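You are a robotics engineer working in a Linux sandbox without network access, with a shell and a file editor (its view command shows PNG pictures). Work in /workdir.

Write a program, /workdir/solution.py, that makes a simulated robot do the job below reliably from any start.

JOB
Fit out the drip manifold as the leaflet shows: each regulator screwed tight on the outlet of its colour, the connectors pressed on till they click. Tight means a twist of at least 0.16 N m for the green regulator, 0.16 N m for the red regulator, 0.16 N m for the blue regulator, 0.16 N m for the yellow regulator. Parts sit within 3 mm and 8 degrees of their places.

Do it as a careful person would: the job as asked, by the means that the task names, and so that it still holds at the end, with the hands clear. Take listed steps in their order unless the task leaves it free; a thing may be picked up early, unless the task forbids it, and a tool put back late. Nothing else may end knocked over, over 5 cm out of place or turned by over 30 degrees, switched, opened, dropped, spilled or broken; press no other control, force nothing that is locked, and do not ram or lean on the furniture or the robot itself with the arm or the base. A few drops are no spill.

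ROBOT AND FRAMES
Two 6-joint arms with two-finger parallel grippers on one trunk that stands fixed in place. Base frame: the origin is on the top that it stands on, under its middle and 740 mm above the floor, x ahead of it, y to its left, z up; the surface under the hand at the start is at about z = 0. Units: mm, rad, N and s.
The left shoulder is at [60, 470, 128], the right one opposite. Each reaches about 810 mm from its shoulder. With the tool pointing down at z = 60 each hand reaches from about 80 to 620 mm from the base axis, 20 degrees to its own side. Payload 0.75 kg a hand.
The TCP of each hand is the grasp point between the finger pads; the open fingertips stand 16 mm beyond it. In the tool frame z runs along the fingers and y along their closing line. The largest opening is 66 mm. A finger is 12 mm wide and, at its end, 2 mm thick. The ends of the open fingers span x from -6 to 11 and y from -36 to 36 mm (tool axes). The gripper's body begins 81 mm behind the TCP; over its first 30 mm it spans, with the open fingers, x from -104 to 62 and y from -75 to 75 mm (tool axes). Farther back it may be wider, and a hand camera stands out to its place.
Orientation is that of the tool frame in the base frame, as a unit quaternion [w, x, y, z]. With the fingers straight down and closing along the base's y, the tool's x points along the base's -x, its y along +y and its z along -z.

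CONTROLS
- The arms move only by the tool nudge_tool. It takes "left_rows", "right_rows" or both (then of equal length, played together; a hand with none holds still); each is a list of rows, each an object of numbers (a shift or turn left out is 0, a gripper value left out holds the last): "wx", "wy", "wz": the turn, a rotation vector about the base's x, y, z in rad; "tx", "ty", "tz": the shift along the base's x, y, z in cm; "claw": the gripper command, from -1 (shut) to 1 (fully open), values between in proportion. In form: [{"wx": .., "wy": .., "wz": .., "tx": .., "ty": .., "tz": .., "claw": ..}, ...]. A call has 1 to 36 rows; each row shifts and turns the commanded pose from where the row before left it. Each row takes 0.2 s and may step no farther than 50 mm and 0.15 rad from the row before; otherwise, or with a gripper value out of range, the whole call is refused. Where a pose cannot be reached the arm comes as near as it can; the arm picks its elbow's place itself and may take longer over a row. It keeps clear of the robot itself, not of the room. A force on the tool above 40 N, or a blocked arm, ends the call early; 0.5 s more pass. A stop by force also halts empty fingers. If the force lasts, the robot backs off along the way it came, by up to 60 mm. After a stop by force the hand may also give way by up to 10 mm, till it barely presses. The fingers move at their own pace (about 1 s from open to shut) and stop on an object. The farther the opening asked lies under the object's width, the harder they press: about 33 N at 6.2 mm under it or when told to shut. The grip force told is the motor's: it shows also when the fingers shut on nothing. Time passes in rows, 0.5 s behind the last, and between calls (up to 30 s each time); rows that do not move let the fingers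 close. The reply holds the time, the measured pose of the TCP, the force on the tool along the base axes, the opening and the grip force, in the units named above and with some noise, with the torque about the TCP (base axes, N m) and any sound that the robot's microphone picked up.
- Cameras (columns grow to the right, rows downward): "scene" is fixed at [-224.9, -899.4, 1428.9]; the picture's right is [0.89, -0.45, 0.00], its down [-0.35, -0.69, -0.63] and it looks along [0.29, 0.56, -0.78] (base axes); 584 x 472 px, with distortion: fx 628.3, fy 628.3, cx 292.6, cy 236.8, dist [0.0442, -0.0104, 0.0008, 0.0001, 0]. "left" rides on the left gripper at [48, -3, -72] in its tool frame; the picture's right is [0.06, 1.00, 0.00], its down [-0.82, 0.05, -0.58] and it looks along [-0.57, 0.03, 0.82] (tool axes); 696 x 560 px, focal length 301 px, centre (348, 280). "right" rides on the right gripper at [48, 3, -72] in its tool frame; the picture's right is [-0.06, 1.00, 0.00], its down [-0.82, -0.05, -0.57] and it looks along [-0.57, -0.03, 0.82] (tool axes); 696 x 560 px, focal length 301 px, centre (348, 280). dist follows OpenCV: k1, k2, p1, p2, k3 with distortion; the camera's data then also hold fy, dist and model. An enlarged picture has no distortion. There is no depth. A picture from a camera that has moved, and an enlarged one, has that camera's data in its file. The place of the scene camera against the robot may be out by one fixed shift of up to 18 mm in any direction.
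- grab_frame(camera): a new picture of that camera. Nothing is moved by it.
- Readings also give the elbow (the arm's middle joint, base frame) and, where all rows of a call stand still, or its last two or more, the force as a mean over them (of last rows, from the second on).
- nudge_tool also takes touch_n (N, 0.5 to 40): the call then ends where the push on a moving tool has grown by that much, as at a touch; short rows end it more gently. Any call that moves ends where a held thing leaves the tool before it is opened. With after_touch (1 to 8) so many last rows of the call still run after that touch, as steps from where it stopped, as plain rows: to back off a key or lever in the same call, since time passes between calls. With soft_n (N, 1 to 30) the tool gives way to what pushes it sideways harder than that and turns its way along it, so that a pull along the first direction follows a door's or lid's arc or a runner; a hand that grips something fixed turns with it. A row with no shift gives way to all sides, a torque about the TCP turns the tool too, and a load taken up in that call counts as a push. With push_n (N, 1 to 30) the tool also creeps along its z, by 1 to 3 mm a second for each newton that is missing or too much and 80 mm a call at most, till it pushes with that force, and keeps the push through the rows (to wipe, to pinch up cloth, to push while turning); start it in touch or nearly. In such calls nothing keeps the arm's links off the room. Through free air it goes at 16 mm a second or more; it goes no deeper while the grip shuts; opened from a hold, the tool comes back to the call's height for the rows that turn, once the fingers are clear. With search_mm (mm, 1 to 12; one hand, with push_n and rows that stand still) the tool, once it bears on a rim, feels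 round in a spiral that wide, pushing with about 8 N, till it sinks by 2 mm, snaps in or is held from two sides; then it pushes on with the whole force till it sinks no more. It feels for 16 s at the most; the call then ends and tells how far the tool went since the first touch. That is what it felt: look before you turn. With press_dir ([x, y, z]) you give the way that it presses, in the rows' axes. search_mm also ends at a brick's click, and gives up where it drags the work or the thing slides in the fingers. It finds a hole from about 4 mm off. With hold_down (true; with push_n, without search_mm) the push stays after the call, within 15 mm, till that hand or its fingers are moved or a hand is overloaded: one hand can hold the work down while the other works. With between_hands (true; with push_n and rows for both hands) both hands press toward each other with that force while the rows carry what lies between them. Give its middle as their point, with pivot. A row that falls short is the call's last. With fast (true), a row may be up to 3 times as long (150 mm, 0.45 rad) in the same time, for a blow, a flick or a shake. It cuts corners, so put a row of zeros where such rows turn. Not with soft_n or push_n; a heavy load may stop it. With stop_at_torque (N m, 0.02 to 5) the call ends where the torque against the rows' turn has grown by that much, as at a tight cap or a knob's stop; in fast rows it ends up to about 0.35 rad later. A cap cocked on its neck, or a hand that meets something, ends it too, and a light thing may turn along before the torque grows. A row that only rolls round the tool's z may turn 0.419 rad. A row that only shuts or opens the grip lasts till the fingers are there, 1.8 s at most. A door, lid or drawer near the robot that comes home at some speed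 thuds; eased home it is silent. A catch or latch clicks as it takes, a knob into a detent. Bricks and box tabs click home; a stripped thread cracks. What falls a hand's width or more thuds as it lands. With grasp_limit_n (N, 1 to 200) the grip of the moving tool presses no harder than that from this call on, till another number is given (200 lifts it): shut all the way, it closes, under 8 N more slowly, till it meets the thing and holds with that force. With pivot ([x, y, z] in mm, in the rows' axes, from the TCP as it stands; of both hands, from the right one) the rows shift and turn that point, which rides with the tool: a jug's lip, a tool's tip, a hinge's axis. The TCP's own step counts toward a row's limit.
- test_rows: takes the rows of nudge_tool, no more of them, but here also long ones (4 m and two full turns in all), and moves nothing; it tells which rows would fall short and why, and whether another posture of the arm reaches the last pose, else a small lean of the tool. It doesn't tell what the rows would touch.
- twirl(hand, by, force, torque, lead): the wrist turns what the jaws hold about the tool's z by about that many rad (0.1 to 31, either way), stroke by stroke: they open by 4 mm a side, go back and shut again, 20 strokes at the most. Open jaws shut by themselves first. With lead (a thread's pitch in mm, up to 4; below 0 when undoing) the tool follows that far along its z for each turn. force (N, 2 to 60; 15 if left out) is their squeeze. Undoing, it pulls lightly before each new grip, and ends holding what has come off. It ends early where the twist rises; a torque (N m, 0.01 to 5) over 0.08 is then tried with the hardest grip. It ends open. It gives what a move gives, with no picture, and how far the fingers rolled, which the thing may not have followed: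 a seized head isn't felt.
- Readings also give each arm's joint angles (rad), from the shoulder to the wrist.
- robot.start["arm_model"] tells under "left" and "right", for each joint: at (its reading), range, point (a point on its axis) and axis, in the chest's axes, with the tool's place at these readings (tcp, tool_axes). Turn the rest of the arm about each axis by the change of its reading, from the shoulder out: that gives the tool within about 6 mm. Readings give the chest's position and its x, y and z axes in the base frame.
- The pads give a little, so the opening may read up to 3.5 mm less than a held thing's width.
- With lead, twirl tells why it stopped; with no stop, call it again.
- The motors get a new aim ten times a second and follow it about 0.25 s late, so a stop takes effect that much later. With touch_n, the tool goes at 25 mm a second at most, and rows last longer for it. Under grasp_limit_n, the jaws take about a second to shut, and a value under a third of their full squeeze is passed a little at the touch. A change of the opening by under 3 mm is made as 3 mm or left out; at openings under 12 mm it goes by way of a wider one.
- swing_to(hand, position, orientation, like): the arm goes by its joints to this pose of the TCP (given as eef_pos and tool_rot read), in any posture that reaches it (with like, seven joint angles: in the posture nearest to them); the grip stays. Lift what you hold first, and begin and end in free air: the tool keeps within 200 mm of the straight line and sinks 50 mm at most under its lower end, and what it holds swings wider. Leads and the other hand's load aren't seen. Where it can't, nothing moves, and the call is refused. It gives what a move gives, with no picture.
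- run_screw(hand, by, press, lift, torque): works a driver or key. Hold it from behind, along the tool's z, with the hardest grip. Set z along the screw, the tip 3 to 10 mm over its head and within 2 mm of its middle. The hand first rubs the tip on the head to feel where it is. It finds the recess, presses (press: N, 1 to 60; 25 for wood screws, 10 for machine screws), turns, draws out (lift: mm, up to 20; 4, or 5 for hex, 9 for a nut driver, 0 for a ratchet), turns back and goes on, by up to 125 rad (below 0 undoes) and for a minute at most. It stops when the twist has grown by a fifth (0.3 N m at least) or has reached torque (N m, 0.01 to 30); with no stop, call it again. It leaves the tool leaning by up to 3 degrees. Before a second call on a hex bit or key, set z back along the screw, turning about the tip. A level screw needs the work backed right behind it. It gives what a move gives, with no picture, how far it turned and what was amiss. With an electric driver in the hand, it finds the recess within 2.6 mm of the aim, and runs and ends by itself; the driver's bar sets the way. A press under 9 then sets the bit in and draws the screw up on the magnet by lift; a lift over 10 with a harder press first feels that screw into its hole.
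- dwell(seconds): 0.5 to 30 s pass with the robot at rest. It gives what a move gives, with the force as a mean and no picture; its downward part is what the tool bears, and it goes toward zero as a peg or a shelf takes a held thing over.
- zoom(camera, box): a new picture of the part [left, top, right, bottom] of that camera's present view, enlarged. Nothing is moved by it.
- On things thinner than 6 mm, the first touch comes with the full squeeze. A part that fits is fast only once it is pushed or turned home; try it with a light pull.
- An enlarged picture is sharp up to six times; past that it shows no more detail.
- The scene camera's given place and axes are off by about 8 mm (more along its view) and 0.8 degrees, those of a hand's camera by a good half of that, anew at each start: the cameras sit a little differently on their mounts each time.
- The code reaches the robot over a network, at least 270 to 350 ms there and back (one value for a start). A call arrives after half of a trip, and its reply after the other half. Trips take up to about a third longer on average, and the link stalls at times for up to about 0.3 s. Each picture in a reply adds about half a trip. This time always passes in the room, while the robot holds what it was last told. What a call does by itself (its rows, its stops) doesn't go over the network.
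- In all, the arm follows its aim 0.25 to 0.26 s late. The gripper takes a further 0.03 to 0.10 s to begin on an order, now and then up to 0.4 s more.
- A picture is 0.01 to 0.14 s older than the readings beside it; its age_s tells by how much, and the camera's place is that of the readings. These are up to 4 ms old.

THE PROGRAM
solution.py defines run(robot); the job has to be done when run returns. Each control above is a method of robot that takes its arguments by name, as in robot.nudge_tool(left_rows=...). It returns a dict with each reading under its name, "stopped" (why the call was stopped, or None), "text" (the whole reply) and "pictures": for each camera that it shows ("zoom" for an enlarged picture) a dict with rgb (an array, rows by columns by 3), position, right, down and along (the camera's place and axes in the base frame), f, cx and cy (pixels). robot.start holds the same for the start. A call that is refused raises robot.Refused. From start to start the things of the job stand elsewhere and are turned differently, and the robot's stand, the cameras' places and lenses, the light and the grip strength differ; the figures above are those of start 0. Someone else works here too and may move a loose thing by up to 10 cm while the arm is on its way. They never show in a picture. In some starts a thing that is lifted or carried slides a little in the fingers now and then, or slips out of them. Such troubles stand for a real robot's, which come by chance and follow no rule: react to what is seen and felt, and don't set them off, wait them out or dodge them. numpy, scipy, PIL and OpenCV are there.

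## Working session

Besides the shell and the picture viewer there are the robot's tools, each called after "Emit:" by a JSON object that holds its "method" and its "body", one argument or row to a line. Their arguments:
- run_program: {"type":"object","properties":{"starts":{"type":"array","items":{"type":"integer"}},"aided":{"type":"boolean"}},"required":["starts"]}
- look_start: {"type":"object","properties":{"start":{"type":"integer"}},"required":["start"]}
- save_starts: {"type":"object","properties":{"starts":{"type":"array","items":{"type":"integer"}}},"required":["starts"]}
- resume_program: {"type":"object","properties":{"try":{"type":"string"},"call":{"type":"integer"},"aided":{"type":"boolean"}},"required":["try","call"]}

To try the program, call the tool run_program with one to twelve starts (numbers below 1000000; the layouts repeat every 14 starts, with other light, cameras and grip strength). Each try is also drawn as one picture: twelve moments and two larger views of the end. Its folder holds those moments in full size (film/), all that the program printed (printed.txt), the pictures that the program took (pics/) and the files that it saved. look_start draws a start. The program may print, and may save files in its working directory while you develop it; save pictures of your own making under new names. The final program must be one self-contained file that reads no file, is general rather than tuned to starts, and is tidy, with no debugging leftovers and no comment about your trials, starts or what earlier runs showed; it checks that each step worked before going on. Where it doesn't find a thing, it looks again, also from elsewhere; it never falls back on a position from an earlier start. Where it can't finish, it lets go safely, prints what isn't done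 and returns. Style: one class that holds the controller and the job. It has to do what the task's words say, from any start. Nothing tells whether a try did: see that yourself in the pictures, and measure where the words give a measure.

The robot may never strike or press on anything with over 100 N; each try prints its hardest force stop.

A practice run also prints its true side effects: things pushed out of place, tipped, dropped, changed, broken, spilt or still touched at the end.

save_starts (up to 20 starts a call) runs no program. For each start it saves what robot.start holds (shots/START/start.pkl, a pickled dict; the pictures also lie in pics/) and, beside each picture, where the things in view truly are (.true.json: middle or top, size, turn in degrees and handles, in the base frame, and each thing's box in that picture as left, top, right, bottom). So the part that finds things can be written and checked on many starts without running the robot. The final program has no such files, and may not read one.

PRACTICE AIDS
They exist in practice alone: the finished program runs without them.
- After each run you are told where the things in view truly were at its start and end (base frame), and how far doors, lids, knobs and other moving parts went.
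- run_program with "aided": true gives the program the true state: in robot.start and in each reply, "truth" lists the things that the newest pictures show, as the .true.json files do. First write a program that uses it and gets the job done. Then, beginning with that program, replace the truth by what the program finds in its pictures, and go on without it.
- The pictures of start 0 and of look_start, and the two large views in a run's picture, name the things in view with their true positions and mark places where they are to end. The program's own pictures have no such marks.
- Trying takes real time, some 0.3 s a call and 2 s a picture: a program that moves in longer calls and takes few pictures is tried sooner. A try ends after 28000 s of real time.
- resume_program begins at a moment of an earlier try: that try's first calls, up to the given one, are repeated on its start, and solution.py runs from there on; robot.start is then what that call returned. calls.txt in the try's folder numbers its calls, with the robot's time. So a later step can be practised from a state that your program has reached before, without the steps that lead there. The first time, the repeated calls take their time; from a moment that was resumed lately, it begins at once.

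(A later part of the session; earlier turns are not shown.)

View /workdir/pics/a.png

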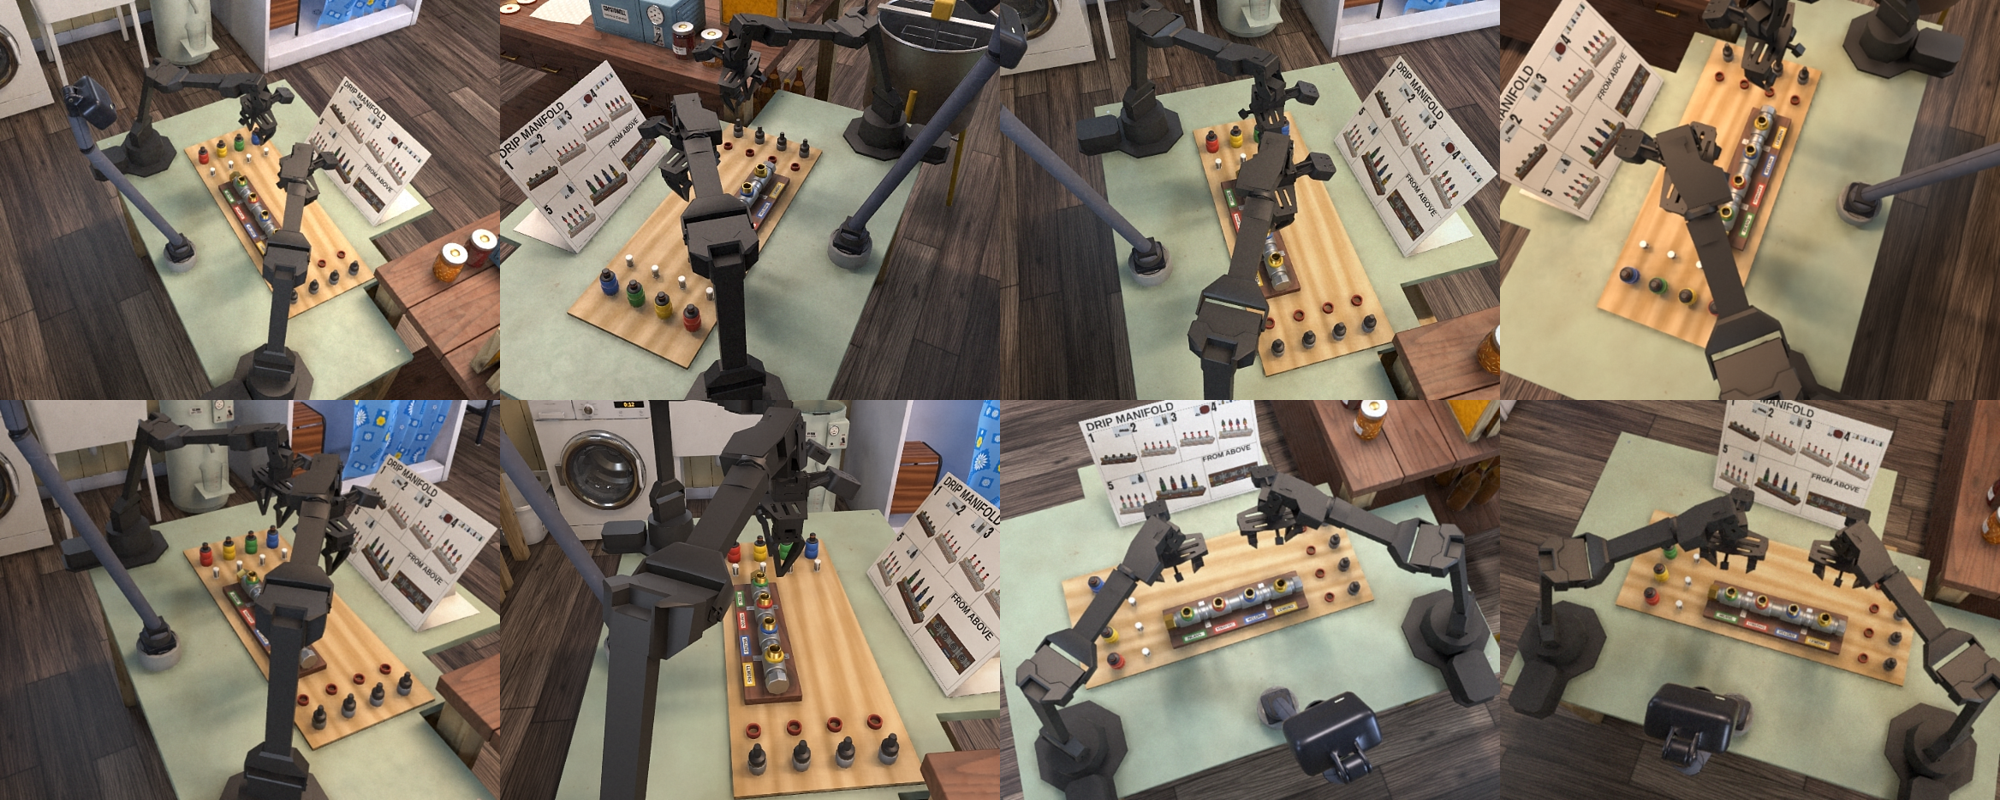

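View /workdir/pics/b.png

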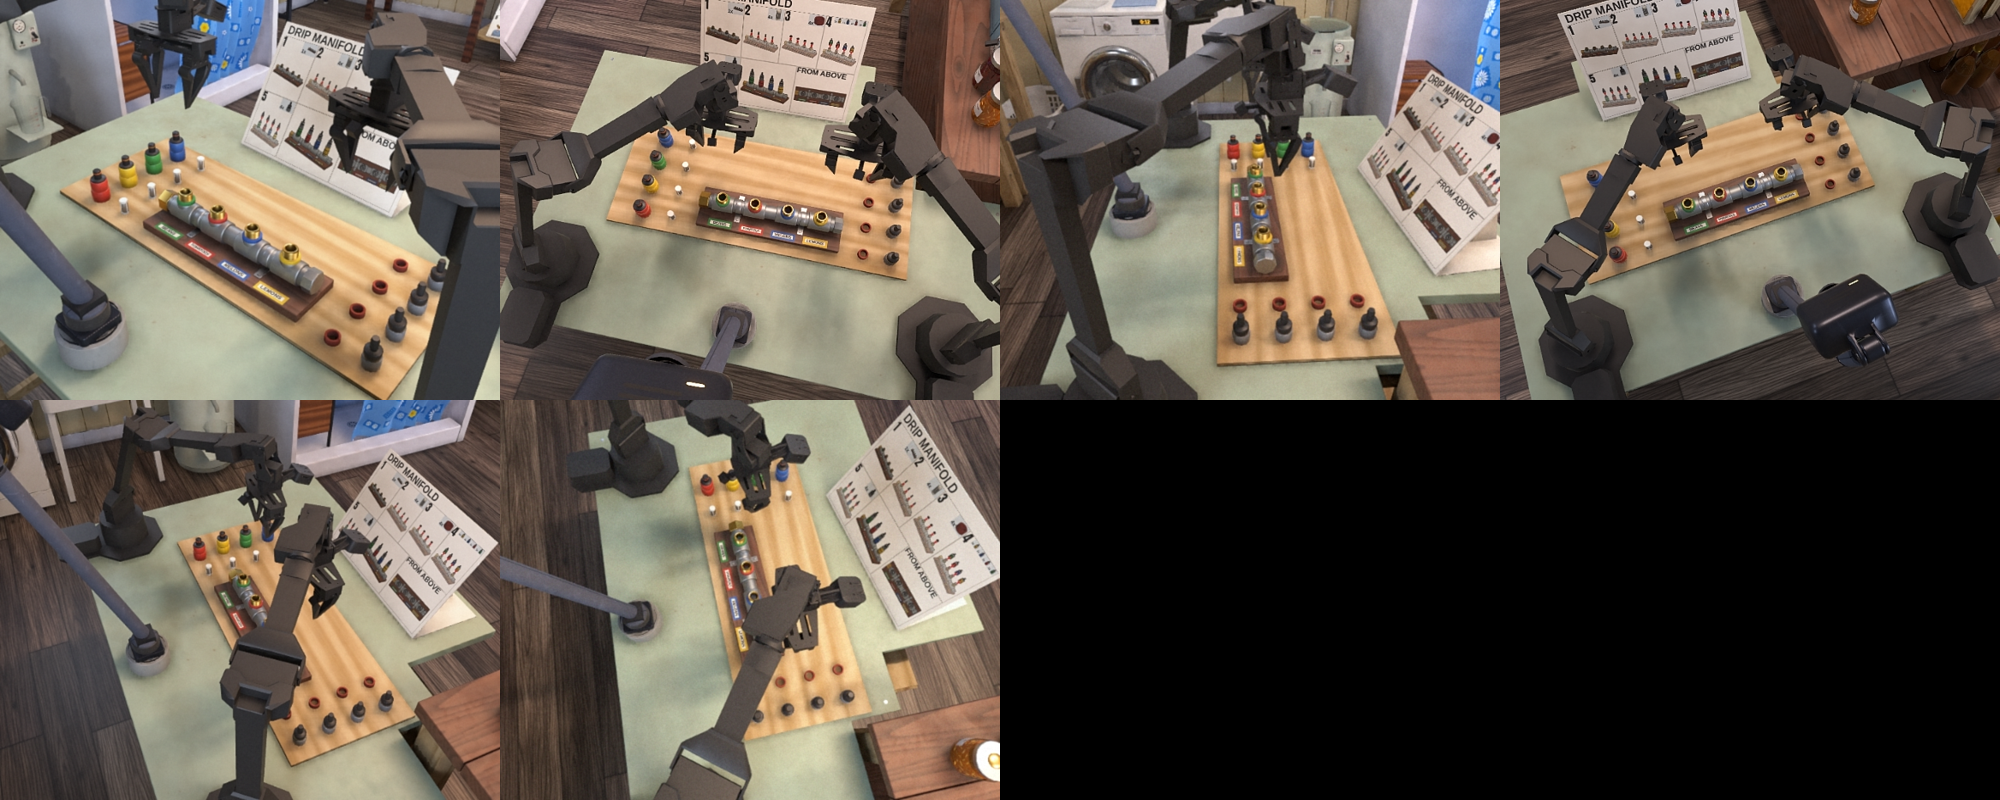

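```bash
cd /workdir; python3 -c "
from PIL import Image
import json,pickle
for s in range(14):
    for c in ('scene','left','right'):
        t=json.load(open(f'shots/{s}/pics/000_{c}.true.json'))['things']
        for x in t:
            if 'manif' in x['name']: print(s,c,x)
    st=pickle.load(open(f'shots/{s}/start.pkl','rb'))
    print(s,st['left_eef_pos'],st['left_tool_rot'],st['right_eef_pos'],st['right_tool_rot'],st['left_finger_gap'],st['chest position'],st['arm_model']['left']['point'][0],st['arm_model']['right']['point'][0],[ (p['f'],p['rgb'].shape) for p in st['pictures'].values()])
print(st.keys(), st['pictures']['left'].keys())
W=Image.new('RGB',(7*280,4*225))
for s in range(14):
    W.paste(Image.open(f'shots/{s}/pics/000_left.png').resize((280,225)),((s%7)*280,(s//7)*450))
    W.paste(Image.open(f'shots/{s}/pics/000_right.png').resize((280,225)),((s%7)*280,(s//7)*450+225))
W.save('pics/a.png')
"
```

```text
0 [327.1, 132.4, 279.6] [-0.004, 0.003, 1.0, 0.006] [332.3, -117.5, 239.1] [-0.006, -0.003, 1.0, -0.008] 65.9 [0.1, -0.0, 127.9] [60.0, 470.0, -48.0] [60.0, -470.0, -48.0] [(628.3, (472, 584, 3)), (300.8, (560, 696, 3)), (300.8, (560, 696, 3))]
1 [309.1, 170.8, 239.7] [-0.005, 0.002, 1.0, 0.006] [334.8, -109.6, 268.4] [-0.005, -0.004, 1.0, -0.004] 66.0 [0.1, -0.0, 127.8] [60.0, 470.0, -48.0] [60.0, -470.0, -48.0] [(628.3, (472, 584, 3)), (300.8, (560, 696, 3)), (300.8, (560, 696, 3))]
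2 [325.4, 136.8, 240.1] [-0.004, 0.003, 1.0, 0.005] [262.5, -118.9, 288.4] [-0.004, -0.003, 1.0, -0.006] 65.9 [0.0, -0.0, 128.0] [60.0, 470.0, -48.0] [60.0, -470.0, -48.0] [(628.3, (472, 584, 3)), (300.8, (560, 696, 3)), (300.8, (560, 696, 3))]
3 [316.7, 156.2, 281.2] [-0.004, 0.003, 1.0, 0.006] [269.5, -103.0, 291.9] [-0.004, -0.003, 1.0, -0.007] 65.9 [-0.1, -0.0, 127.9] [60.0, 470.0, -48.0] [60.0, -470.0, -48.0] [(483.8, (472, 584, 3)), (300.8, (560, 696, 3)), (300.8, (560, 696, 3))]
4 [338.5, 96.7, 239.0] [-0.005, 0.003, 1.0, 0.007] [310.0, -169.3, 290.9] [-0.004, -0.003, 1.0, -0.005] 66.0 [0.1, 0.1, 128.1] [60.0, 470.0, -48.0] [60.0, -470.0, -48.0] [(628.3, (472, 584, 3)), (300.8, (560, 696, 3)), (300.8, (560, 696, 3))]
5 [302.5, 181.5, 239.8] [-0.005, 0.002, 1.0, 0.005] [276.8, -83.4, 279.8] [-0.003, -0.002, 1.0, -0.006] 66.0 [0.1, -0.0, 127.9] [60.0, 470.0, -48.0] [60.0, -470.0, -48.0] [(522.5, (472, 584, 3)), (300.8, (560, 696, 3)), (300.8, (560, 696, 3))]
6 [327.1, 131.2, 239.2] [-0.005, 0.002, 1.0, 0.006] [341.1, -91.4, 238.4] [-0.005, -0.002, 1.0, -0.007] 66.0 [-0.1, 0.1, 127.8] [60.0, 470.0, -48.0] [60.0, -470.0, -48.0] [(628.3, (472, 584, 3)), (300.8, (560, 696, 3)), (300.8, (560, 696, 3))]
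7 scene {'name': 'drip manifold', 'centre': [273.0, -30.0, 50.0], 'size': [360.0, 105.0, 82.0], 'yaw': -90.0, 'tilt': 0, 'foot_top_z': [9.0, 91.0], 'box': [236, 212, 407, 301]}
7 left {'name': 'drip manifold', 'centre': [273.0, -30.0, 50.0], 'size': [360.0, 105.0, 82.0], 'yaw': -90.0, 'tilt': 0, 'foot_top_z': [9.0, 91.0], 'box': [36, 52, 435, 202]}
7 right {'name': 'drip manifold', 'centre': [273.0, -30.0, 50.0], 'size': [360.0, 105.0, 82.0], 'yaw': -90.0, 'tilt': 0, 'foot_top_z': [9.0, 91.0], 'box': [262, 0, 696, 144]}
7 [276.2, 83.5, 273.1] [-0.004, 0.003, 1.0, 0.008] [320.6, -147.9, 240.1] [-0.004, -0.003, 1.0, -0.005] 66.1 [-0.2, 0.2, 127.9] [60.0, 470.0, -48.0] [60.0, -470.0, -48.0] [(628.3, (472, 584, 3)), (300.8, (560, 696, 3)), (300.8, (560, 696, 3))]
8 [274.7, 88.0, 285.0] [-0.004, 0.002, 1.0, 0.008] [346.7, -232.1, 240.2] [-0.005, -0.002, 1.0, -0.004] 66.0 [-0.0, -0.1, 128.2] [60.0, 470.0, -48.0] [60.0, -470.0, -48.0] [(628.3, (472, 584, 3)), (300.8, (560, 696, 3)), (300.8, (560, 696, 3))]
9 [340.1, 92.1, 239.0] [-0.005, 0.003, 1.0, 0.007] [306.1, -175.1, 296.6] [-0.003, -0.001, 1.0, -0.005] 66.1 [0.1, -0.1, 128.0] [60.0, 470.0, -48.0] [60.0, -470.0, -48.0] [(472.9, (472, 584, 3)), (300.8, (560, 696, 3)), (300.8, (560, 696, 3))]
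10 scene {'name': 'drip manifold', 'centre': [273.0, -30.0, 50.0], 'size': [360.0, 105.0, 82.0], 'yaw': -90.0, 'tilt': 0, 'foot_top_z': [9.0, 91.0], 'box': [269, 192, 337, 335]}
10 left {'name': 'drip manifold', 'centre': [273.0, -30.0, 50.0], 'size': [360.0, 105.0, 82.0], 'yaw': -90.0, 'tilt': 0, 'foot_top_z': [9.0, 91.0], 'box': [48, 46, 452, 193]}
10 right {'name': 'drip manifold', 'centre': [273.0, -30.0, 50.0], 'size': [360.0, 105.0, 82.0], 'yaw': -90.0, 'tilt': 0, 'foot_top_z': [9.0, 91.0], 'box': [348, 39, 696, 174]}
10 [279.3, 72.5, 287.0] [-0.004, 0.003, 1.0, 0.007] [290.0, -201.5, 280.3] [-0.004, -0.002, 1.0, -0.004] 65.9 [-0.0, -0.0, 128.1] [60.0, 470.0, -48.0] [60.0, -470.0, -48.0] [(511.0, (472, 584, 3)), (300.8, (560, 696, 3)), (300.8, (560, 696, 3))]
11 [327.8, 131.7, 272.9] [-0.004, 0.003, 1.0, 0.006] [324.2, -139.4, 270.5] [-0.004, -0.003, 1.0, -0.006] 66.0 [0.1, 0.1, 127.9] [60.0, 470.0, -48.0] [60.0, -470.0, -48.0] [(628.3, (472, 584, 3)), (300.8, (560, 696, 3)), (300.8, (560, 696, 3))]
12 [338.1, 100.7, 238.8] [-0.004, 0.003, 1.0, 0.007] [295.6, -193.5, 276.8] [-0.003, -0.002, 1.0, -0.004] 66.1 [-0.0, 0.1, 128.2] [60.0, 470.0, -48.0] [60.0, -470.0, -48.0] [(628.3, (472, 584, 3)), (300.8, (560, 696, 3)), (300.8, (560, 696, 3))]
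13 [315.1, 159.2, 239.4] [-0.004, 0.003, 1.0, 0.006] [323.9, -139.4, 239.5] [-0.006, -0.003, 1.0, -0.006] 65.9 [0.1, -0.0, 128.0] [60.0, 470.0, -48.0] [60.0, -470.0, -48.0] [(475.5, (472, 584, 3)), (300.8, (560, 696, 3)), (300.8, (560, 696, 3))]
dict_keys(['stopped', 'text', 't', 'left_eef_pos', 'left_tool_rot', 'left_contact_force', 'left_ft_torque', 'left_finger_gap', 'left_finger_force', 'left_joint angles', 'left_elbow', 'right_eef_pos', 'right_tool_rot', 'right_contact_force', 'right_ft_torque', 'right_finger_gap', 'right_finger_force', 'right_joint angles', 'right_elbow', 'chest position', 'chest axes', 'pictures', 'arm_model']) dict_keys(['position', 'right', 'down', 'along', 'f', 'cx', 'cy', 'age_s', 'rgb'])
```

View /workdir/pics/a.png

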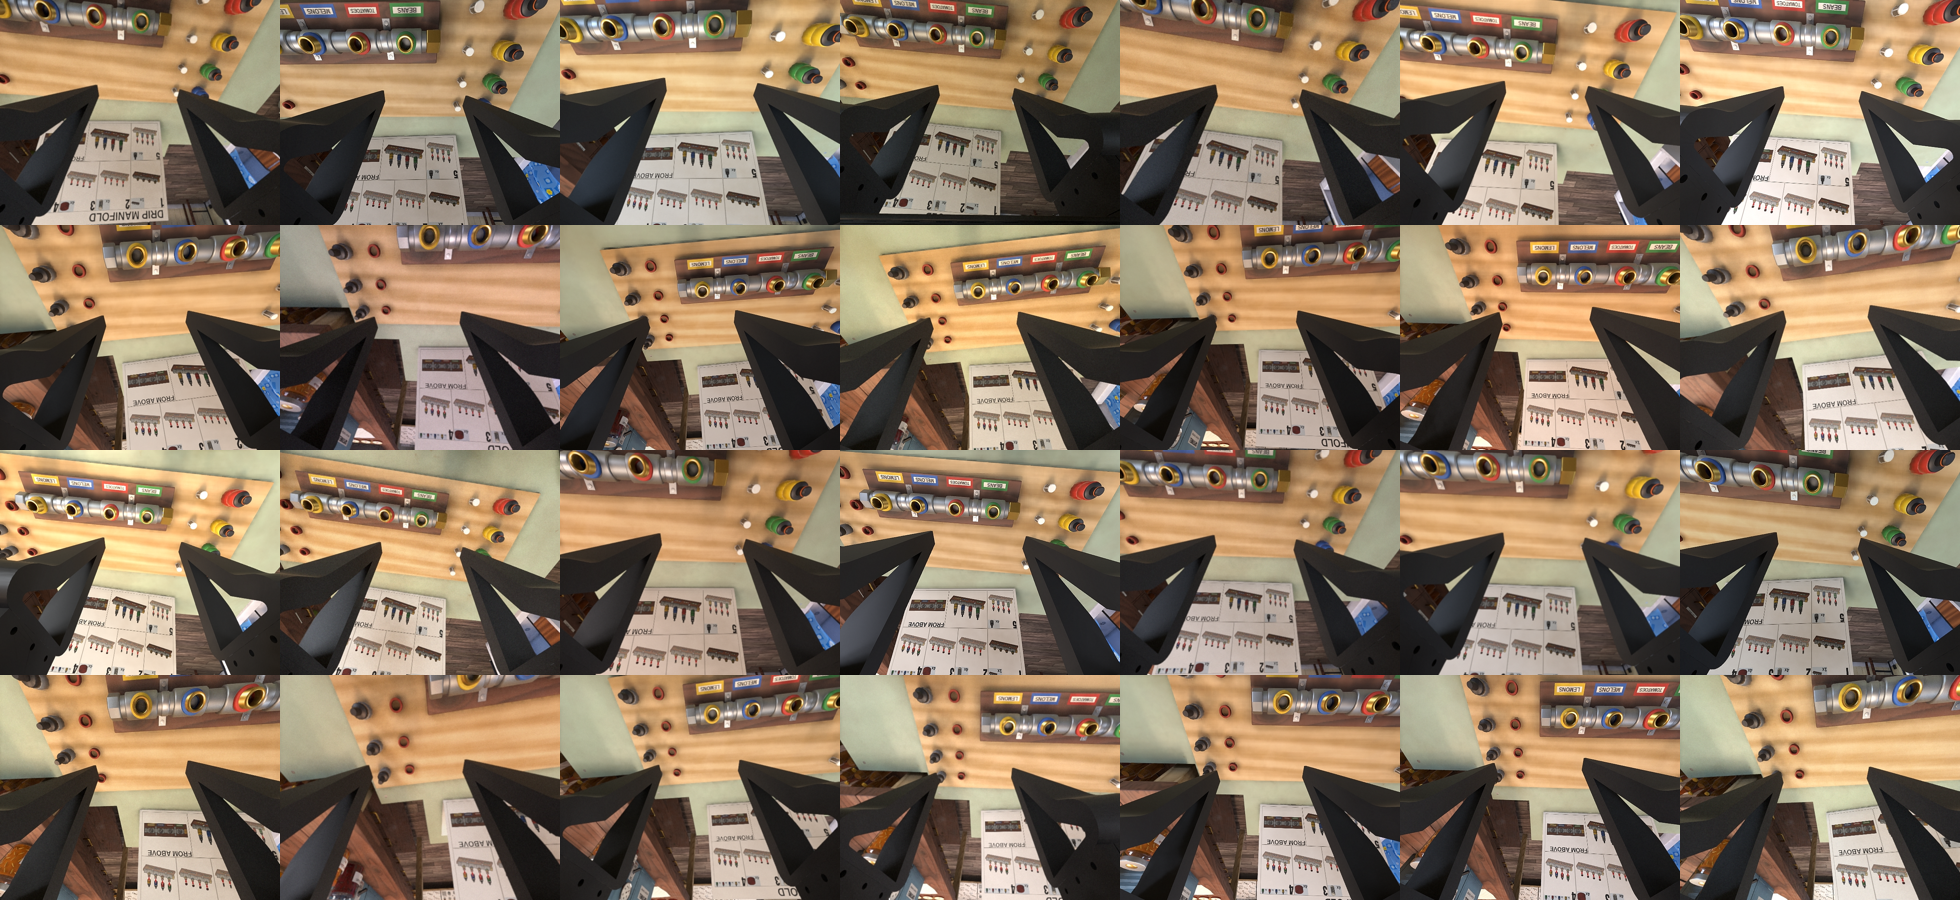

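View /workdir/runs/002_start0/film.png

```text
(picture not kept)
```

```bash
cd /workdir; cat > solution.py <<'E'
import time, os, numpy as np
def run(robot):
    print(os.getcwd(), os.listdir('.'), os.path.exists('/workdir/shots'))
    def show(r,tag):
        print(tag, r['t'], r['stopped'], list(r['pictures']) if r.get('pictures') else None, r['left_eef_pos'], r['left_tool_rot'], r['left_contact_force'], r['left_finger_gap'])
    show(robot.start,'start')
    t=time.time()
    r=robot.nudge_tool(left_rows=[{'tx':-2,'tz':-2}]*3); print(time.time()-t, r['text']); show(r,'a')
    t=time.time(); r=robot.dwell(seconds=0.5); print(time.time()-t, r['text']); show(r,'dwell')
    t=time.time(); r=robot.grab_frame(camera='left'); print(time.time()-t, r['text'], r.keys())
    for i in range(6):
        t=time.time(); r=robot.nudge_tool(left_rows=[{'tx':0.1}]); show(r,'x+1 %.1f'%(time.time()-t))
    for i in range(6):
        r=robot.nudge_tool(left_rows=[{'tx':-0.1}]); show(r,'x-1')
    for i in range(4):
        r=robot.nudge_tool(left_rows=[{'ty':0.1}]); show(r,'y+1')
    for i in range(4):
        r=robot.nudge_tool(left_rows=[{'tz':-0.1}]); show(r,'z-1')
    t=time.time(); r=robot.swing_to(hand='left',position=[280,140,200],orientation=[0,0,1,0]); print(time.time()-t, r['text']); show(r,'swing')
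    t=time.time(); r=robot.swing_to(hand='left',position=[282,140,200],orientation=[0,0,1,0]); print(time.time()-t); show(r,'swing')
    t=time.time(); r=robot.swing_to(hand='left',position=[282,140,190],orientation=[0,0,1,0]); print(time.time()-t); show(r,'swing')
    r=robot.test_rows(left_rows=[{'ty':-28.0}]); print(r['text'])
E
```

```text
(no output)
```

Emit:
{"method": "run_program", "body": {
  "starts": [0]
}}

```text
start 0: the program ran to its end; ended at 28 s after 27 calls; force stops 0; side effects: none; picture: runs/003_start0/film.png
truly, at the start (base frame, mm): gauze strainer middle [230.0, 265.0, 25.0], turned -90.0 degrees; sealing collar middle [230.0, -220.0, 15.0], turned -90.0 degrees; gauze strainer middle [300.0, 265.0, 25.0], turned -90.0 degrees; sealing collar middle [300.0, -220.0, 15.0], turned -90.0 degrees; gauze strainer middle [370.0, 265.0, 25.0], turned -90.0 degrees; sealing collar middle [370.0, -220.0, 15.0], turned -90.0 degrees; gauze strainer middle [440.0, 265.0, 25.0], turned -90.0 degrees; sealing collar middle [440.0, -220.0, 15.0], turned -90.0 degrees; green regulator middle [370.0, 340.0, 44.0], turned -90.0 degrees; red regulator middle [230.0, 340.0, 44.0], turned -90.0 degrees; blue regulator middle [440.0, 340.0, 44.0], turned -90.0 degrees; yellow regulator middle [300.0, 340.0, 44.0], turned -90.0 degrees; hose connector middle [230.0, -285.0, 38.0], turned -90.0 degrees; hose connector middle [300.0, -285.0, 38.0], turned -90.0 degrees; hose connector middle [370.0, -285.0, 38.0], turned -90.0 degrees; hose connector middle [440.0, -285.0, 38.0], turned -90.0 degrees
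truly, at the end (base frame, mm): gauze strainer middle [230.0, 265.0, 25.0], turned -90.0 degrees; sealing collar middle [230.0, -220.0, 15.0], turned -90.0 degrees; gauze strainer middle [300.0, 265.0, 25.0], turned -90.0 degrees; sealing collar middle [300.0, -220.0, 15.0], turned -90.0 degrees; gauze strainer middle [370.0, 265.0, 25.0], turned -90.0 degrees; sealing collar middle [370.0, -220.0, 15.0], turned -90.0 degrees; gauze strainer middle [440.0, 265.0, 25.0], turned -90.0 degrees; sealing collar middle [440.0, -220.0, 15.0], turned -90.0 degrees; green regulator middle [370.0, 340.0, 44.0], turned -90.0 degrees; red regulator middle [230.0, 340.0, 44.0], turned -90.0 degrees; blue regulator middle [440.0, 340.0, 44.0], turned -90.0 degrees; yellow regulator middle [300.0, 340.0, 44.0], turned -90.0 degrees; hose connector middle [230.0, -285.0, 38.0], turned -90.0 degrees; hose connector middle [300.0, -285.0, 38.0], turned -90.0 degrees; hose connector middle [370.0, -285.0, 38.0], turned -90.0 degrees; hose connector middle [440.0, -285.0, 38.0], turned -90.0 degrees
.011] [-0.4, 0.4, -0.6] 65.9
x-1 10.4 None None [270.7, 133.8, 217.0] [-0.006, 0.003, 1.0, 0.01] [0.3, -1.4, -0.1] 65.9
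x-1 11.4 None None [270.7, 133.7, 217.2] [-0.006, 0.003, 1.0, 0.01] [1.4, -2.6, -0.5] 65.9
x-1 12.5 None None [270.7, 133.7, 217.2] [-0.005, 0.003, 1.0, 0.01] [1.7, -3.3, 1.2] 65.9
x-1 13.6 None None [270.5, 133.9, 217.3] [-0.005, 0.003, 1.0, 0.01] [2.2, -2.8, 1.1] 65.9
x-1 14.6 None None [269.0, 132.7, 217.3] [-0.005, 0.004, 1.0, 0.01] [1.9, -3.8, 0.6] 65.9
x-1 15.7 None None [268.1, 132.4, 217.3] [-0.005, 0.004, 1.0, 0.01] [1.9, -3.4, 1.8] 65.9
y+1 16.8 None None [267.8, 133.0, 216.1] [-0.006, 0.004, 1.0, 0.011] [3.2, -4.5, 1.6] 65.9
y+1 17.8 None None [267.3, 134.1, 215.4] [-0.007, 0.004, 1.0, 0.012] [3.0, -5.2, 2.2] 65.9
y+1 18.8 None None [267.2, 134.3, 215.0] [-0.007, 0.004, 1.0, 0.012] [3.1, -5.5, 1.6] 65.9
y+1 19.8 None None [266.9, 134.9, 215.5] [-0.007, 0.003, 1.0, 0.012] [3.6, -4.7, 1.3] 65.9
z-1 20.9 None None [266.6, 136.0, 215.0] [-0.007, 0.003, 1.0, 0.012] [2.8, -5.2, 1.5] 65.9
z-1 21.9 None None [266.7, 135.9, 214.6] [-0.006, 0.003, 1.0, 0.011] [1.8, -4.3, 2.0] 65.9
z-1 22.9 None None [266.7, 136.0, 214.6] [-0.006, 0.003, 1.0, 0.011] [2.9, -4.1, 2.0] 65.9
z-1 24.0 None None [266.5, 136.4, 212.5] [-0.007, 0.003, 1.0, 0.012] [2.5, -5.4, 1.6] 65.9
1.0005919933319092 t: 25.1
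left_eef_pos: [278.8, 139.9, 198.9]
left_tool_rot: [-0.001, 0.001, 1.0, 0.003]
left_contact_force: [0.2, -0.4, 1.4]
left_ft_torque: [0.05, 0.09, 0.02]
left_finger_gap: 65.9
left_finger_force: 0.1
left_joint angles: [0.986, 0.129, 0.0, 1.506, 0.0, 1.513, 0.983]
left_elbow: [113.9, 387.8, 418.1]
right_eef_pos: [332.1, -117.5, 239.5]
right_tool_rot: [-0.008, -0.003, 1.0, -0.008]
right_contact_force: [-0.4, -0.2, -0.2]
right_ft_torque: [0.01, -0.05, 0.0]
right_finger_gap: 65.9
right_finger_force: 0.0
right_joint angles: [0.913, 0.33, 0.0, 1.086, 0.003, 1.749, 0.908]
right_elbow: [154.0, -349.0, 393.2]
chest position: [0.1, -0.0, 127.9]
chest axes: [[1.0, 0.0, 0.0], [0.0, 1.0, 0.0], [0.0, 0.0, 1.0]]
swing 25.1 None None [278.8, 139.9, 198.9] [-0.001, 0.001, 1.0, 0.003] [0.2, -0.4, 1.4] 65.9
0.9285609722137451
swing 26.1 None None [279.8, 140.2, 196.5] [-0.002, 0.0, 1.0, 0.004] [-0.9, 1.5, 0.8] 65.9
1.772465705871582
swing 27.2 None None [280.8, 140.2, 188.8] [-0.001, 0.0, 1.0, 0.003] [-0.2, -0.3, 1.9] 65.9
left hand would fall short: row 1 (row 1: the arm would meet the other arm; short by 123.0 mm and 0.0 rad; no clear posture reaches the last pose from here)
```

```bash
cd /workdir; cat runs/003*/printed.txt; ls runs/003*/pics | head -20
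```

```text
/workdir/runs/003_start0 ['.link', 'solution.py', 'printed.txt', 'pics'] True
start 0.0 None ['scene', 'right', 'left'] [327.1, 132.4, 279.6] [-0.004, 0.003, 1.0, 0.006] [-0.7, -0.3, -0.2] 65.9
1.555368185043335 t: 1.4
left_eef_pos: [268.5, 132.1, 216.5]
left_tool_rot: [-0.007, 0.004, 1.0, 0.013]
left_contact_force: [2.7, -4.6, 0.8]
left_ft_torque: [0.06, 0.02, -0.01]
left_finger_gap: 65.9
left_finger_force: 0.1
left_joint angles: [1.019, 0.147, 0.0, 1.422, -0.002, 1.6, 1.011]
left_elbow: [114.0, 381.9, 415.9]
right_eef_pos: [331.9, -117.6, 239.2]
right_tool_rot: [-0.007, -0.003, 1.0, -0.008]
right_contact_force: [-1.4, -2.2, -1.7]
right_ft_torque: [0.04, -0.13, -0.02]
right_finger_gap: 65.9
right_finger_force: 0.0
right_joint angles: [0.913, 0.328, 0.0, 1.089, 0.002, 1.747, 0.908]
right_elbow: [154.0, -349.0, 393.2]
left joints allow a turn about the tool's z of: [4.014, -1.92]
chest position: [0.1, -0.0, 127.9]
chest axes: [[1.0, 0.0, 0.0], [0.0, 1.0, 0.0], [0.0, 0.0, 1.0]]
a 1.4 None None [268.5, 132.1, 216.5] [-0.007, 0.004, 1.0, 0.013] [2.7, -4.6, 0.8] 65.9
1.0225791931152344 t: 2.7
left_eef_pos: [268.3, 132.4, 216.0]
left_tool_rot: [-0.007, 0.004, 1.0, 0.012]
left_contact_force: [3.7, -4.7, 0.9]
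left_mean force: [2.72, -4.76, 1.61]
left_ft_torque: [0.1, 0.06, 0.03]
left_finger_gap: 65.9
left_finger_force: 0.0
left_joint angles: [1.019, 0.145, 0.0, 1.428, -0.002, 1.599, 1.011]
left_elbow: [114.1, 383.0, 415.9]
right_eef_pos: [331.9, -117.6, 239.3]
right_tool_rot: [-0.007, -0.003, 1.0, -0.008]
right_contact_force: [-1.6, -1.0, -1.2]
right_mean force: [-1.49, -1.83, -1.56]
right_ft_torque: [0.06, -0.09, -0.03]
right_finger_gap: 65.9
right_finger_force: 0.2
right_joint angles: [0.913, 0.328, 0.0, 1.089, 0.002, 1.747, 0.908]
right_elbow: [154.0, -349.0, 393.2]
chest position: [0.1, -0.0, 127.9]
chest axes: [[1.0, 0.0, 0.0], [0.0, 1.0, 0.0], [0.0, 0.0, 1.0]]
dwell 2.7 None None [268.3, 132.4, 216.0] [-0.007, 0.004, 1.0, 0.012] [3.7, -4.7, 0.9] 65.9
1.6495132446289062 taken dict_keys(['stopped', 'text', 'taken', 'pictures'])
x+1 1.1 4.2 None None [268.3, 132.4, 216.1] [-0.007, 0.004, 1.0, 0.012] [2.6, -2.4, 0.1] 65.9
x+1 0.9 5.2 None None [268.3, 132.4, 216.2] [-0.006, 0.003, 1.0, 0.012] [1.2, -4.2, 1.3] 65.9
x+1 1.7 6.3 None None [268.8, 132.6, 216.5] [-0.006, 0.003, 1.0, 0.012] [1.1, -1.7, 0.8] 65.9
x+1 1.0 7.3 None None [269.2, 132.8, 216.6] [-0.006, 0.003, 1.0, 0.011] [1.3, -1.4, -0.6] 65.9
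x+1 0.9 8.3 None None [270.3, 133.7, 216.7] [-0.006, 0.003, 1.0, 0.011] [0.1, 1.1, -1.5] 65.9
x+1 0.8 9.4 None None [270.5, 133.7, 216.9] [-0.006, 0.003, 1.0, 0.011] [-0.4, 0.4, -0.6] 65.9
x-1 10.4 None None [270.7, 133.8, 217.0] [-0.006, 0.003, 1.0, 0.01] [0.3, -1.4, -0.1] 65.9
x-1 11.4 None None [270.7, 133.7, 217.2] [-0.006, 0.003, 1.0, 0.01] [1.4, -2.6, -0.5] 65.9
x-1 12.5 None None [270.7, 133.7, 217.2] [-0.005, 0.003, 1.0, 0.01] [1.7, -3.3, 1.2] 65.9
x-1 13.6 None None [270.5, 133.9, 217.3] [-0.005, 0.003, 1.0, 0.01] [2.2, -2.8, 1.1] 65.9
x-1 14.6 None None [269.0, 132.7, 217.3] [-0.005, 0.004, 1.0, 0.01] [1.9, -3.8, 0.6] 65.9
x-1 15.7 None None [268.1, 132.4, 217.3] [-0.005, 0.004, 1.0, 0.01] [1.9, -3.4, 1.8] 65.9
y+1 16.8 None None [267.8, 133.0, 216.1] [-0.006, 0.004, 1.0, 0.011] [3.2, -4.5, 1.6] 65.9
y+1 17.8 None None [267.3, 134.1, 215.4] [-0.007, 0.004, 1.0, 0.012] [3.0, -5.2, 2.2] 65.9
y+1 18.8 None None [267.2, 134.3, 215.0] [-0.007, 0.004, 1.0, 0.012] [3.1, -5.5, 1.6] 65.9
y+1 19.8 None None [266.9, 134.9, 215.5] [-0.007, 0.003, 1.0, 0.012] [3.6, -4.7, 1.3] 65.9
z-1 20.9 None None [266.6, 136.0, 215.0] [-0.007, 0.003, 1.0, 0.012] [2.8, -5.2, 1.5] 65.9
z-1 21.9 None None [266.7, 135.9, 214.6] [-0.006, 0.003, 1.0, 0.011] [1.8, -4.3, 2.0] 65.9
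z-1 22.9 None None [266.7, 136.0, 214.6] [-0.006, 0.003, 1.0, 0.011] [2.9, -4.1, 2.0] 65.9
z-1 24.0 None None [266.5, 136.4, 212.5] [-0.007, 0.003, 1.0, 0.012] [2.5, -5.4, 1.6] 65.9
1.0005919933319092 t: 25.1
left_eef_pos: [278.8, 139.9, 198.9]
left_tool_rot: [-0.001, 0.001, 1.0, 0.003]
left_contact_force: [0.2, -0.4, 1.4]
left_ft_torque: [0.05, 0.09, 0.02]
left_finger_gap: 65.9
left_finger_force: 0.1
left_joint angles: [0.986, 0.129, 0.0, 1.506, 0.0, 1.513, 0.983]
left_elbow: [113.9, 387.8, 418.1]
right_eef_pos: [332.1, -117.5, 239.5]
right_tool_rot: [-0.008, -0.003, 1.0, -0.008]
right_contact_force: [-0.4, -0.2, -0.2]
right_ft_torque: [0.01, -0.05, 0.0]
right_finger_gap: 65.9
right_finger_force: 0.0
right_joint angles: [0.913, 0.33, 0.0, 1.086, 0.003, 1.749, 0.908]
right_elbow: [154.0, -349.0, 393.2]
chest position: [0.1, -0.0, 127.9]
chest axes: [[1.0, 0.0, 0.0], [0.0, 1.0, 0.0], [0.0, 0.0, 1.0]]
swing 25.1 None None [278.8, 139.9, 198.9] [-0.001, 0.001, 1.0, 0.003] [0.2, -0.4, 1.4] 65.9
0.9285609722137451
swing 26.1 None None [279.8, 140.2, 196.5] [-0.002, 0.0, 1.0, 0.004] [-0.9, 1.5, 0.8] 65.9
1.772465705871582
swing 27.2 None None [280.8, 140.2, 188.8] [-0.001, 0.0, 1.0, 0.003] [-0.2, -0.3, 1.9] 65.9
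left hand would fall short: row 1 (row 1: the arm would meet the other arm; short by 123.0 mm and 0.0 rad; no clear posture reaches the last pose from here)
000_left.json
000_left.png
000_right.json
000_right.png
000_scene.json
000_scene.png
003_left.json
003_left.png
```

```bash
mkdir -p /workdir/dev; cd /workdir; cat > dev/util.py <<'E'
import numpy as np, pickle, time
from scipy.spatial.transform import Rotation as Rot
def q2R(q): return Rot.from_quat([q[1],q[2],q[3],q[0]]).as_matrix()
def R2q(R):
    q=Rot.from_matrix(R).as_quat(); return [float(q[3]),float(q[0]),float(q[1]),float(q[2])]
DOWN=np.diag([-1.,1,-1])
def down(yaw,lean=0): return Rot.from_euler('z',yaw).as_matrix()@Rot.from_euler('y',lean).as_matrix()@DOWN
class Rig:
    def __init__(s,robot):
        s.robot=robot; s.r=robot.start; s.log=[]; s.n=0
    def call(s,name,**kw):
        r=getattr(s.robot,name)(**kw); s.n+=1
        if 'left_eef_pos' in r: s.r=r
        return r
    def pose(s,h): return np.array(s.r[h+'_eef_pos']),q2R(s.r[h+'_tool_rot'])
    def rows(s,dp,w,step=40,claw=None):
        n=int(max(1,np.ceil(np.linalg.norm(dp)/step),np.ceil(np.linalg.norm(w)/0.14)))
        row=dict(zip(('tx','ty','tz','wx','wy','wz'),[float(v) for v in np.r_[np.array(dp)/10,w]/n]))
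        if claw is not None: row['claw']=claw
        return [row]*n
    def go(s,h,p,R,it=1,step=40,claw=None):
        for i in range(it):
            p0,R0=s.pose(h)
            r=s.call('nudge_tool',**{h+'_rows':s.rows(np.array(p)-p0,Rot.from_matrix(R@R0.T).as_rotvec(),step,claw)})
            if r['stopped']: print('STOP',r['stopped'])
        return r
    def claw(s,h,c,**kw): return s.call('nudge_tool',**{h+'_rows':[{'claw':c}]},**kw)
    def pic(s,cam,box=None,tag=''):
        r=s.call('grab_frame',camera=cam) if box is None else s.call('zoom',camera=cam,box=[int(b) for b in box])
        p=list(r['pictures'].values())[0]
        s.log.append(dict(cam=cam,box=box,tag=tag,pic=p,n=s.n,truth=r.get('truth'),read={k:v for k,v in s.r.items() if k not in('pictures','text','truth')}))
        return p
    def save(s): pickle.dump(s.log,open('log.pkl','wb'))
E
cat > solution.py <<'E'
import sys; sys.path.insert(0,'/workdir/dev')
from util import *
def run(robot):
    g=Rig(robot)
    y0=[t for t in robot.start['truth'] if 'gauze' in t['name']][0]['centre'][1]-245
    for h,o,sg in (('left','right',1),('right','left',-1)):
        g.go(o,[300,-sg*330,260],down(0))
        for (x,y,z,yaw) in [(300,150,280,0),(250,250,250,0),(350,280,200,0),(350,280,150,0.5),(280,280,130,0),(380,230,130,-0.5),(420,260,130,0),(285,110,200,0),(285,110,140,0),(285,40,140,0),(285,40,140,-0.8),(285,40,140,-1.57),(285,-20,160,-1.0),(285,40,220,0.5),(400,0,150,0),(400,0,150,-0.8),(340,100,200,-1.57)]:
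            g.go(h,[x,sg*y+y0,z],down(sg*yaw),it=2)
            g.pic(h,tag='view')
        g.go(h,[400,sg*100+y0,120],down(0))
        for c in (1,0.5,0,-0.5,-0.8,-1):
            g.claw(h,c); g.call('dwell',seconds=0.5); print(c,g.r[h+'_finger_gap'])
            g.pic(h,tag='claw'); g.pic(h,box=[200,130,500,370],tag='clawz')
        g.claw(h,1)
        g.go(h,[400,sg*100+y0,250],down(0))
    g.save()
E
```

```text
(no output)
```

Emit:
{"method": "run_program", "body": {
  "starts": [0,7,2,4],
  "aided": true
}}

```text
start 0: the program ran to its end; ended at 177 s after 158 calls; force stops 0; side effects: none; picture: runs/004_start0/film.png
truly, at the start (base frame, mm): gauze strainer middle [230.0, 265.0, 25.0], turned -90.0 degrees; sealing collar middle [230.0, -220.0, 15.0], turned -90.0 degrees; gauze strainer middle [300.0, 265.0, 25.0], turned -90.0 degrees; sealing collar middle [300.0, -220.0, 15.0], turned -90.0 degrees; gauze strainer middle [370.0, 265.0, 25.0], turned -90.0 degrees; sealing collar middle [370.0, -220.0, 15.0], turned -90.0 degrees; gauze strainer middle [440.0, 265.0, 25.0], turned -90.0 degrees; sealing collar middle [440.0, -220.0, 15.0], turned -90.0 degrees; green regulator middle [370.0, 340.0, 44.0], turned -90.0 degrees; red regulator middle [230.0, 340.0, 44.0], turned -90.0 degrees; blue regulator middle [440.0, 340.0, 44.0], turned -90.0 degrees; yellow regulator middle [300.0, 340.0, 44.0], turned -90.0 degrees; hose connector middle [230.0, -285.0, 38.0], turned -90.0 degrees; hose connector middle [300.0, -285.0, 38.0], turned -90.0 degrees; hose connector middle [370.0, -285.0, 38.0], turned -90.0 degrees; hose connector middle [440.0, -285.0, 38.0], turned -90.0 degrees
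truly, at the end (base frame, mm): gauze strainer middle [230.0, 265.0, 25.0], turned -90.0 degrees; gauze strainer middle [300.0, 265.0, 25.0], turned -90.0 degrees; sealing collar middle [300.0, -220.0, 15.0], turned -90.0 degrees; gauze strainer middle [370.0, 265.0, 25.0], turned -90.0 degrees; sealing collar middle [370.0, -220.0, 15.0], turned -90.0 degrees; gauze strainer middle [440.0, 265.0, 25.0], turned -90.0 degrees; sealing collar middle [440.0, -220.0, 15.0], turned -90.0 degrees; green regulator middle [370.0, 340.0, 44.0], turned -90.0 degrees; red regulator middle [230.0, 340.0, 44.0], turned -90.0 degrees; blue regulator middle [440.0, 340.0, 44.0], turned -90.0 degrees; yellow regulator middle [300.0, 340.0, 44.0], turned -90.0 degrees; hose connector middle [230.0, -285.0, 38.0], turned -90.0 degrees; hose connector middle [300.0, -285.0, 38.0], turned -90.0 degrees; hose connector middle [370.0, -285.0, 38.0], turned -90.0 degrees; hose connector middle [440.0, -285.0, 38.0], turned -90.0 degrees; drip manifold middle [273.0, 20.0, 50.0], turned -90.0 degrees
1 65.9
0.5 50.0
0 33.1
-0.5 15.8
-0.8 6.1
-1 0.0
1 65.9
0.5 50.0
0 33.1
-0.5 16.9
-0.8 6.1
-1 0.0

start 7: the program ran to its end; ended at 186 s after 158 calls; force stops 0; side effects: none; picture: runs/004_start7/film.png
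truly, at the start (base frame, mm): gauze strainer middle [230.0, 215.0, 25.0], turned -90.0 degrees; sealing collar middle [230.0, -270.0, 15.0], turned -90.0 degrees; gauze strainer middle [300.0, 215.0, 25.0], turned -90.0 degrees; sealing collar middle [300.0, -270.0, 15.0], turned -90.0 degrees; gauze strainer middle [370.0, 215.0, 25.0], turned -90.0 degrees; sealing collar middle [370.0, -270.0, 15.0], turned -90.0 degrees; gauze strainer middle [440.0, 215.0, 25.0], turned -90.0 degrees; sealing collar middle [440.0, -270.0, 15.0], turned -90.0 degrees; green regulator middle [370.0, 290.0, 44.0], turned -90.0 degrees; red regulator middle [230.0, 290.0, 44.0], turned -90.0 degrees; yellow regulator middle [300.0, 290.0, 44.0], turned -90.0 degrees; hose connector middle [230.0, -335.0, 38.0], turned -90.0 degrees; hose connector middle [300.0, -335.0, 38.0], turned -90.0 degrees; hose connector middle [370.0, -335.0, 38.0], turned -90.0 degrees; hose connector middle [440.0, -335.0, 38.0], turned -90.0 degrees; drip manifold middle [273.0, -30.0, 50.0], turned -90.0 degrees
truly, at the end (base frame, mm): gauze strainer middle [230.0, 215.0, 25.0], turned -90.0 degrees; sealing collar middle [230.0, -270.0, 15.0], turned -90.0 degrees; gauze strainer middle [300.0, 215.0, 25.0], turned -90.0 degrees; sealing collar middle [300.0, -270.0, 15.0], turned -90.0 degrees; gauze strainer middle [370.0, 215.0, 25.0], turned -90.0 degrees; sealing collar middle [370.0, -270.0, 15.0], turned -90.0 degrees; gauze strainer middle [440.0, 215.0, 25.0], turned -90.0 degrees; sealing collar middle [440.0, -270.0, 15.0], turned -90.0 degrees; green regulator middle [370.0, 290.0, 44.0], turned -90.0 degrees; red regulator middle [230.0, 290.0, 44.0], turned -90.0 degrees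; blue regulator middle [440.0, 290.0, 44.0], turned -90.0 degrees; yellow regulator middle [300.0, 290.0, 44.0], turned -90.0 degrees; hose connector middle [230.0, -335.0, 38.0], turned -90.0 degrees; hose connector middle [300.0, -335.0, 38.0], turned -90.0 degrees; hose connector middle [370.0, -335.0, 38.0], turned -90.0 degrees; hose connector middle [440.0, -335.0, 38.0], turned -90.0 degrees
1 66.1
0.5 50.0
0 32.9
-0.5 16.1
-0.8 5.9
-1 0.0
1 66.1
0.5 50.0
0 32.9
-0.5 16.1
-0.8 5.9
-1 0.0

start 2: the program ran to its end; ended at 174 s after 158 calls; force stops 0; side effects: none; picture: runs/004_start2/film.png
truly, at the start (base frame, mm): gauze strainer middle [230.0, 265.0, 25.0], turned -90.0 degrees; sealing collar middle [230.0, -220.0, 15.0], turned -90.0 degrees; gauze strainer middle [300.0, 265.0, 25.0], turned -90.0 degrees; sealing collar middle [300.0, -220.0, 15.0], turned -90.0 degrees; gauze strainer middle [370.0, 265.0, 25.0], turned -90.0 degrees; sealing collar middle [370.0, -220.0, 15.0], turned -90.0 degrees; gauze strainer middle [440.0, 265.0, 25.0], turned -90.0 degrees; sealing collar middle [440.0, -220.0, 15.0], turned -90.0 degrees; green regulator middle [370.0, 340.0, 44.0], turned -90.0 degrees; red regulator middle [230.0, 340.0, 44.0], turned -90.0 degrees; blue regulator middle [440.0, 340.0, 44.0], turned -90.0 degrees; yellow regulator middle [300.0, 340.0, 44.0], turned -90.0 degrees; hose connector middle [230.0, -285.0, 38.0], turned -90.0 degrees; hose connector middle [300.0, -285.0, 38.0], turned -90.0 degrees; hose connector middle [370.0, -285.0, 38.0], turned -90.0 degrees; hose connector middle [440.0, -285.0, 38.0], turned -90.0 degrees
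truly, at the end (base frame, mm): gauze strainer middle [230.0, 265.0, 25.0], turned -90.0 degrees; gauze strainer middle [300.0, 265.0, 25.0], turned -90.0 degrees; sealing collar middle [300.0, -220.0, 15.0], turned -90.0 degrees; gauze strainer middle [370.0, 265.0, 25.0], turned -90.0 degrees; sealing collar middle [370.0, -220.0, 15.0], turned -90.0 degrees; gauze strainer middle [440.0, 265.0, 25.0], turned -90.0 degrees; sealing collar middle [440.0, -220.0, 15.0], turned -90.0 degrees; green regulator middle [370.0, 340.0, 44.0], turned -90.0 degrees; red regulator middle [230.0, 340.0, 44.0], turned -90.0 degrees; blue regulator middle [440.0, 340.0, 44.0], turned -90.0 degrees; yellow regulator middle [300.0, 340.0, 44.0], turned -90.0 degrees; hose connector middle [230.0, -285.0, 38.0], turned -90.0 degrees; hose connector middle [300.0, -285.0, 38.0], turned -90.0 degrees; hose connector middle [370.0, -285.0, 38.0], turned -90.0 degrees; hose connector middle [440.0, -285.0, 38.0], turned -90.0 degrees; drip manifold middle [273.0, 20.0, 50.0], turned -90.0 degrees
1 65.9
0.5 50.0
0 33.0
-0.5 16.0
-0.8 6.0
-1 0.0
1 65.9
0.5 50.0
0 33.0
-0.5 16.9
-0.8 6.0
-1 0.0

start 4: the program ran to its end; ended at 183 s after 158 calls; force stops 0; side effects: none; picture: runs/004_start4/film.png
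truly, at the start (base frame, mm): gauze strainer middle [230.0, 215.0, 25.0], turned -90.0 degrees; sealing collar middle [230.0, -270.0, 15.0], turned -90.0 degrees; gauze strainer middle [300.0, 215.0, 25.0], turned -90.0 degrees; sealing collar middle [300.0, -270.0, 15.0], turned -90.0 degrees; gauze strainer middle [370.0, 215.0, 25.0], turned -90.0 degrees; sealing collar middle [370.0, -270.0, 15.0], turned -90.0 degrees; gauze strainer middle [440.0, 215.0, 25.0], turned -90.0 degrees; sealing collar middle [440.0, -270.0, 15.0], turned -90.0 degrees; green regulator middle [370.0, 290.0, 44.0], turned -90.0 degrees; red regulator middle [230.0, 290.0, 44.0], turned -90.0 degrees; blue regulator middle [440.0, 290.0, 44.0], turned -90.0 degrees; yellow regulator middle [300.0, 290.0, 44.0], turned -90.0 degrees; hose connector middle [230.0, -335.0, 38.0], turned -90.0 degrees; hose connector middle [300.0, -335.0, 38.0], turned -90.0 degrees; hose connector middle [370.0, -335.0, 38.0], turned -90.0 degrees; hose connector middle [440.0, -335.0, 38.0], turned -90.0 degrees
truly, at the end (base frame, mm): gauze strainer middle [230.0, 215.0, 25.0], turned -90.0 degrees; sealing collar middle [230.0, -270.0, 15.0], turned -90.0 degrees; gauze strainer middle [300.0, 215.0, 25.0], turned -90.0 degrees; sealing collar middle [300.0, -270.0, 15.0], turned -90.0 degrees; gauze strainer middle [370.0, 215.0, 25.0], turned -90.0 degrees; sealing collar middle [370.0, -270.0, 15.0], turned -90.0 degrees; gauze strainer middle [440.0, 215.0, 25.0], turned -90.0 degrees; sealing collar middle [440.0, -270.0, 15.0], turned -90.0 degrees; green regulator middle [370.0, 290.0, 44.0], turned -90.0 degrees; red regulator middle [230.0, 290.0, 44.0], turned -90.0 degrees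; blue regulator middle [440.0, 290.0, 44.0], turned -90.0 degrees; yellow regulator middle [300.0, 290.0, 44.0], turned -90.0 degrees; hose connector middle [230.0, -335.0, 38.0], turned -90.0 degrees; hose connector middle [300.0, -335.0, 38.0], turned -90.0 degrees; hose connector middle [370.0, -335.0, 38.0], turned -90.0 degrees; hose connector middle [440.0, -335.0, 38.0], turned -90.0 degrees
1 66.0
0.5 50.0
0 33.0
-0.5 16.0
-0.8 6.0
-1 0.0
1 66.0
0.5 50.0
0 33.0
-0.5 17.0
-0.8 6.0
-1 0.0
```

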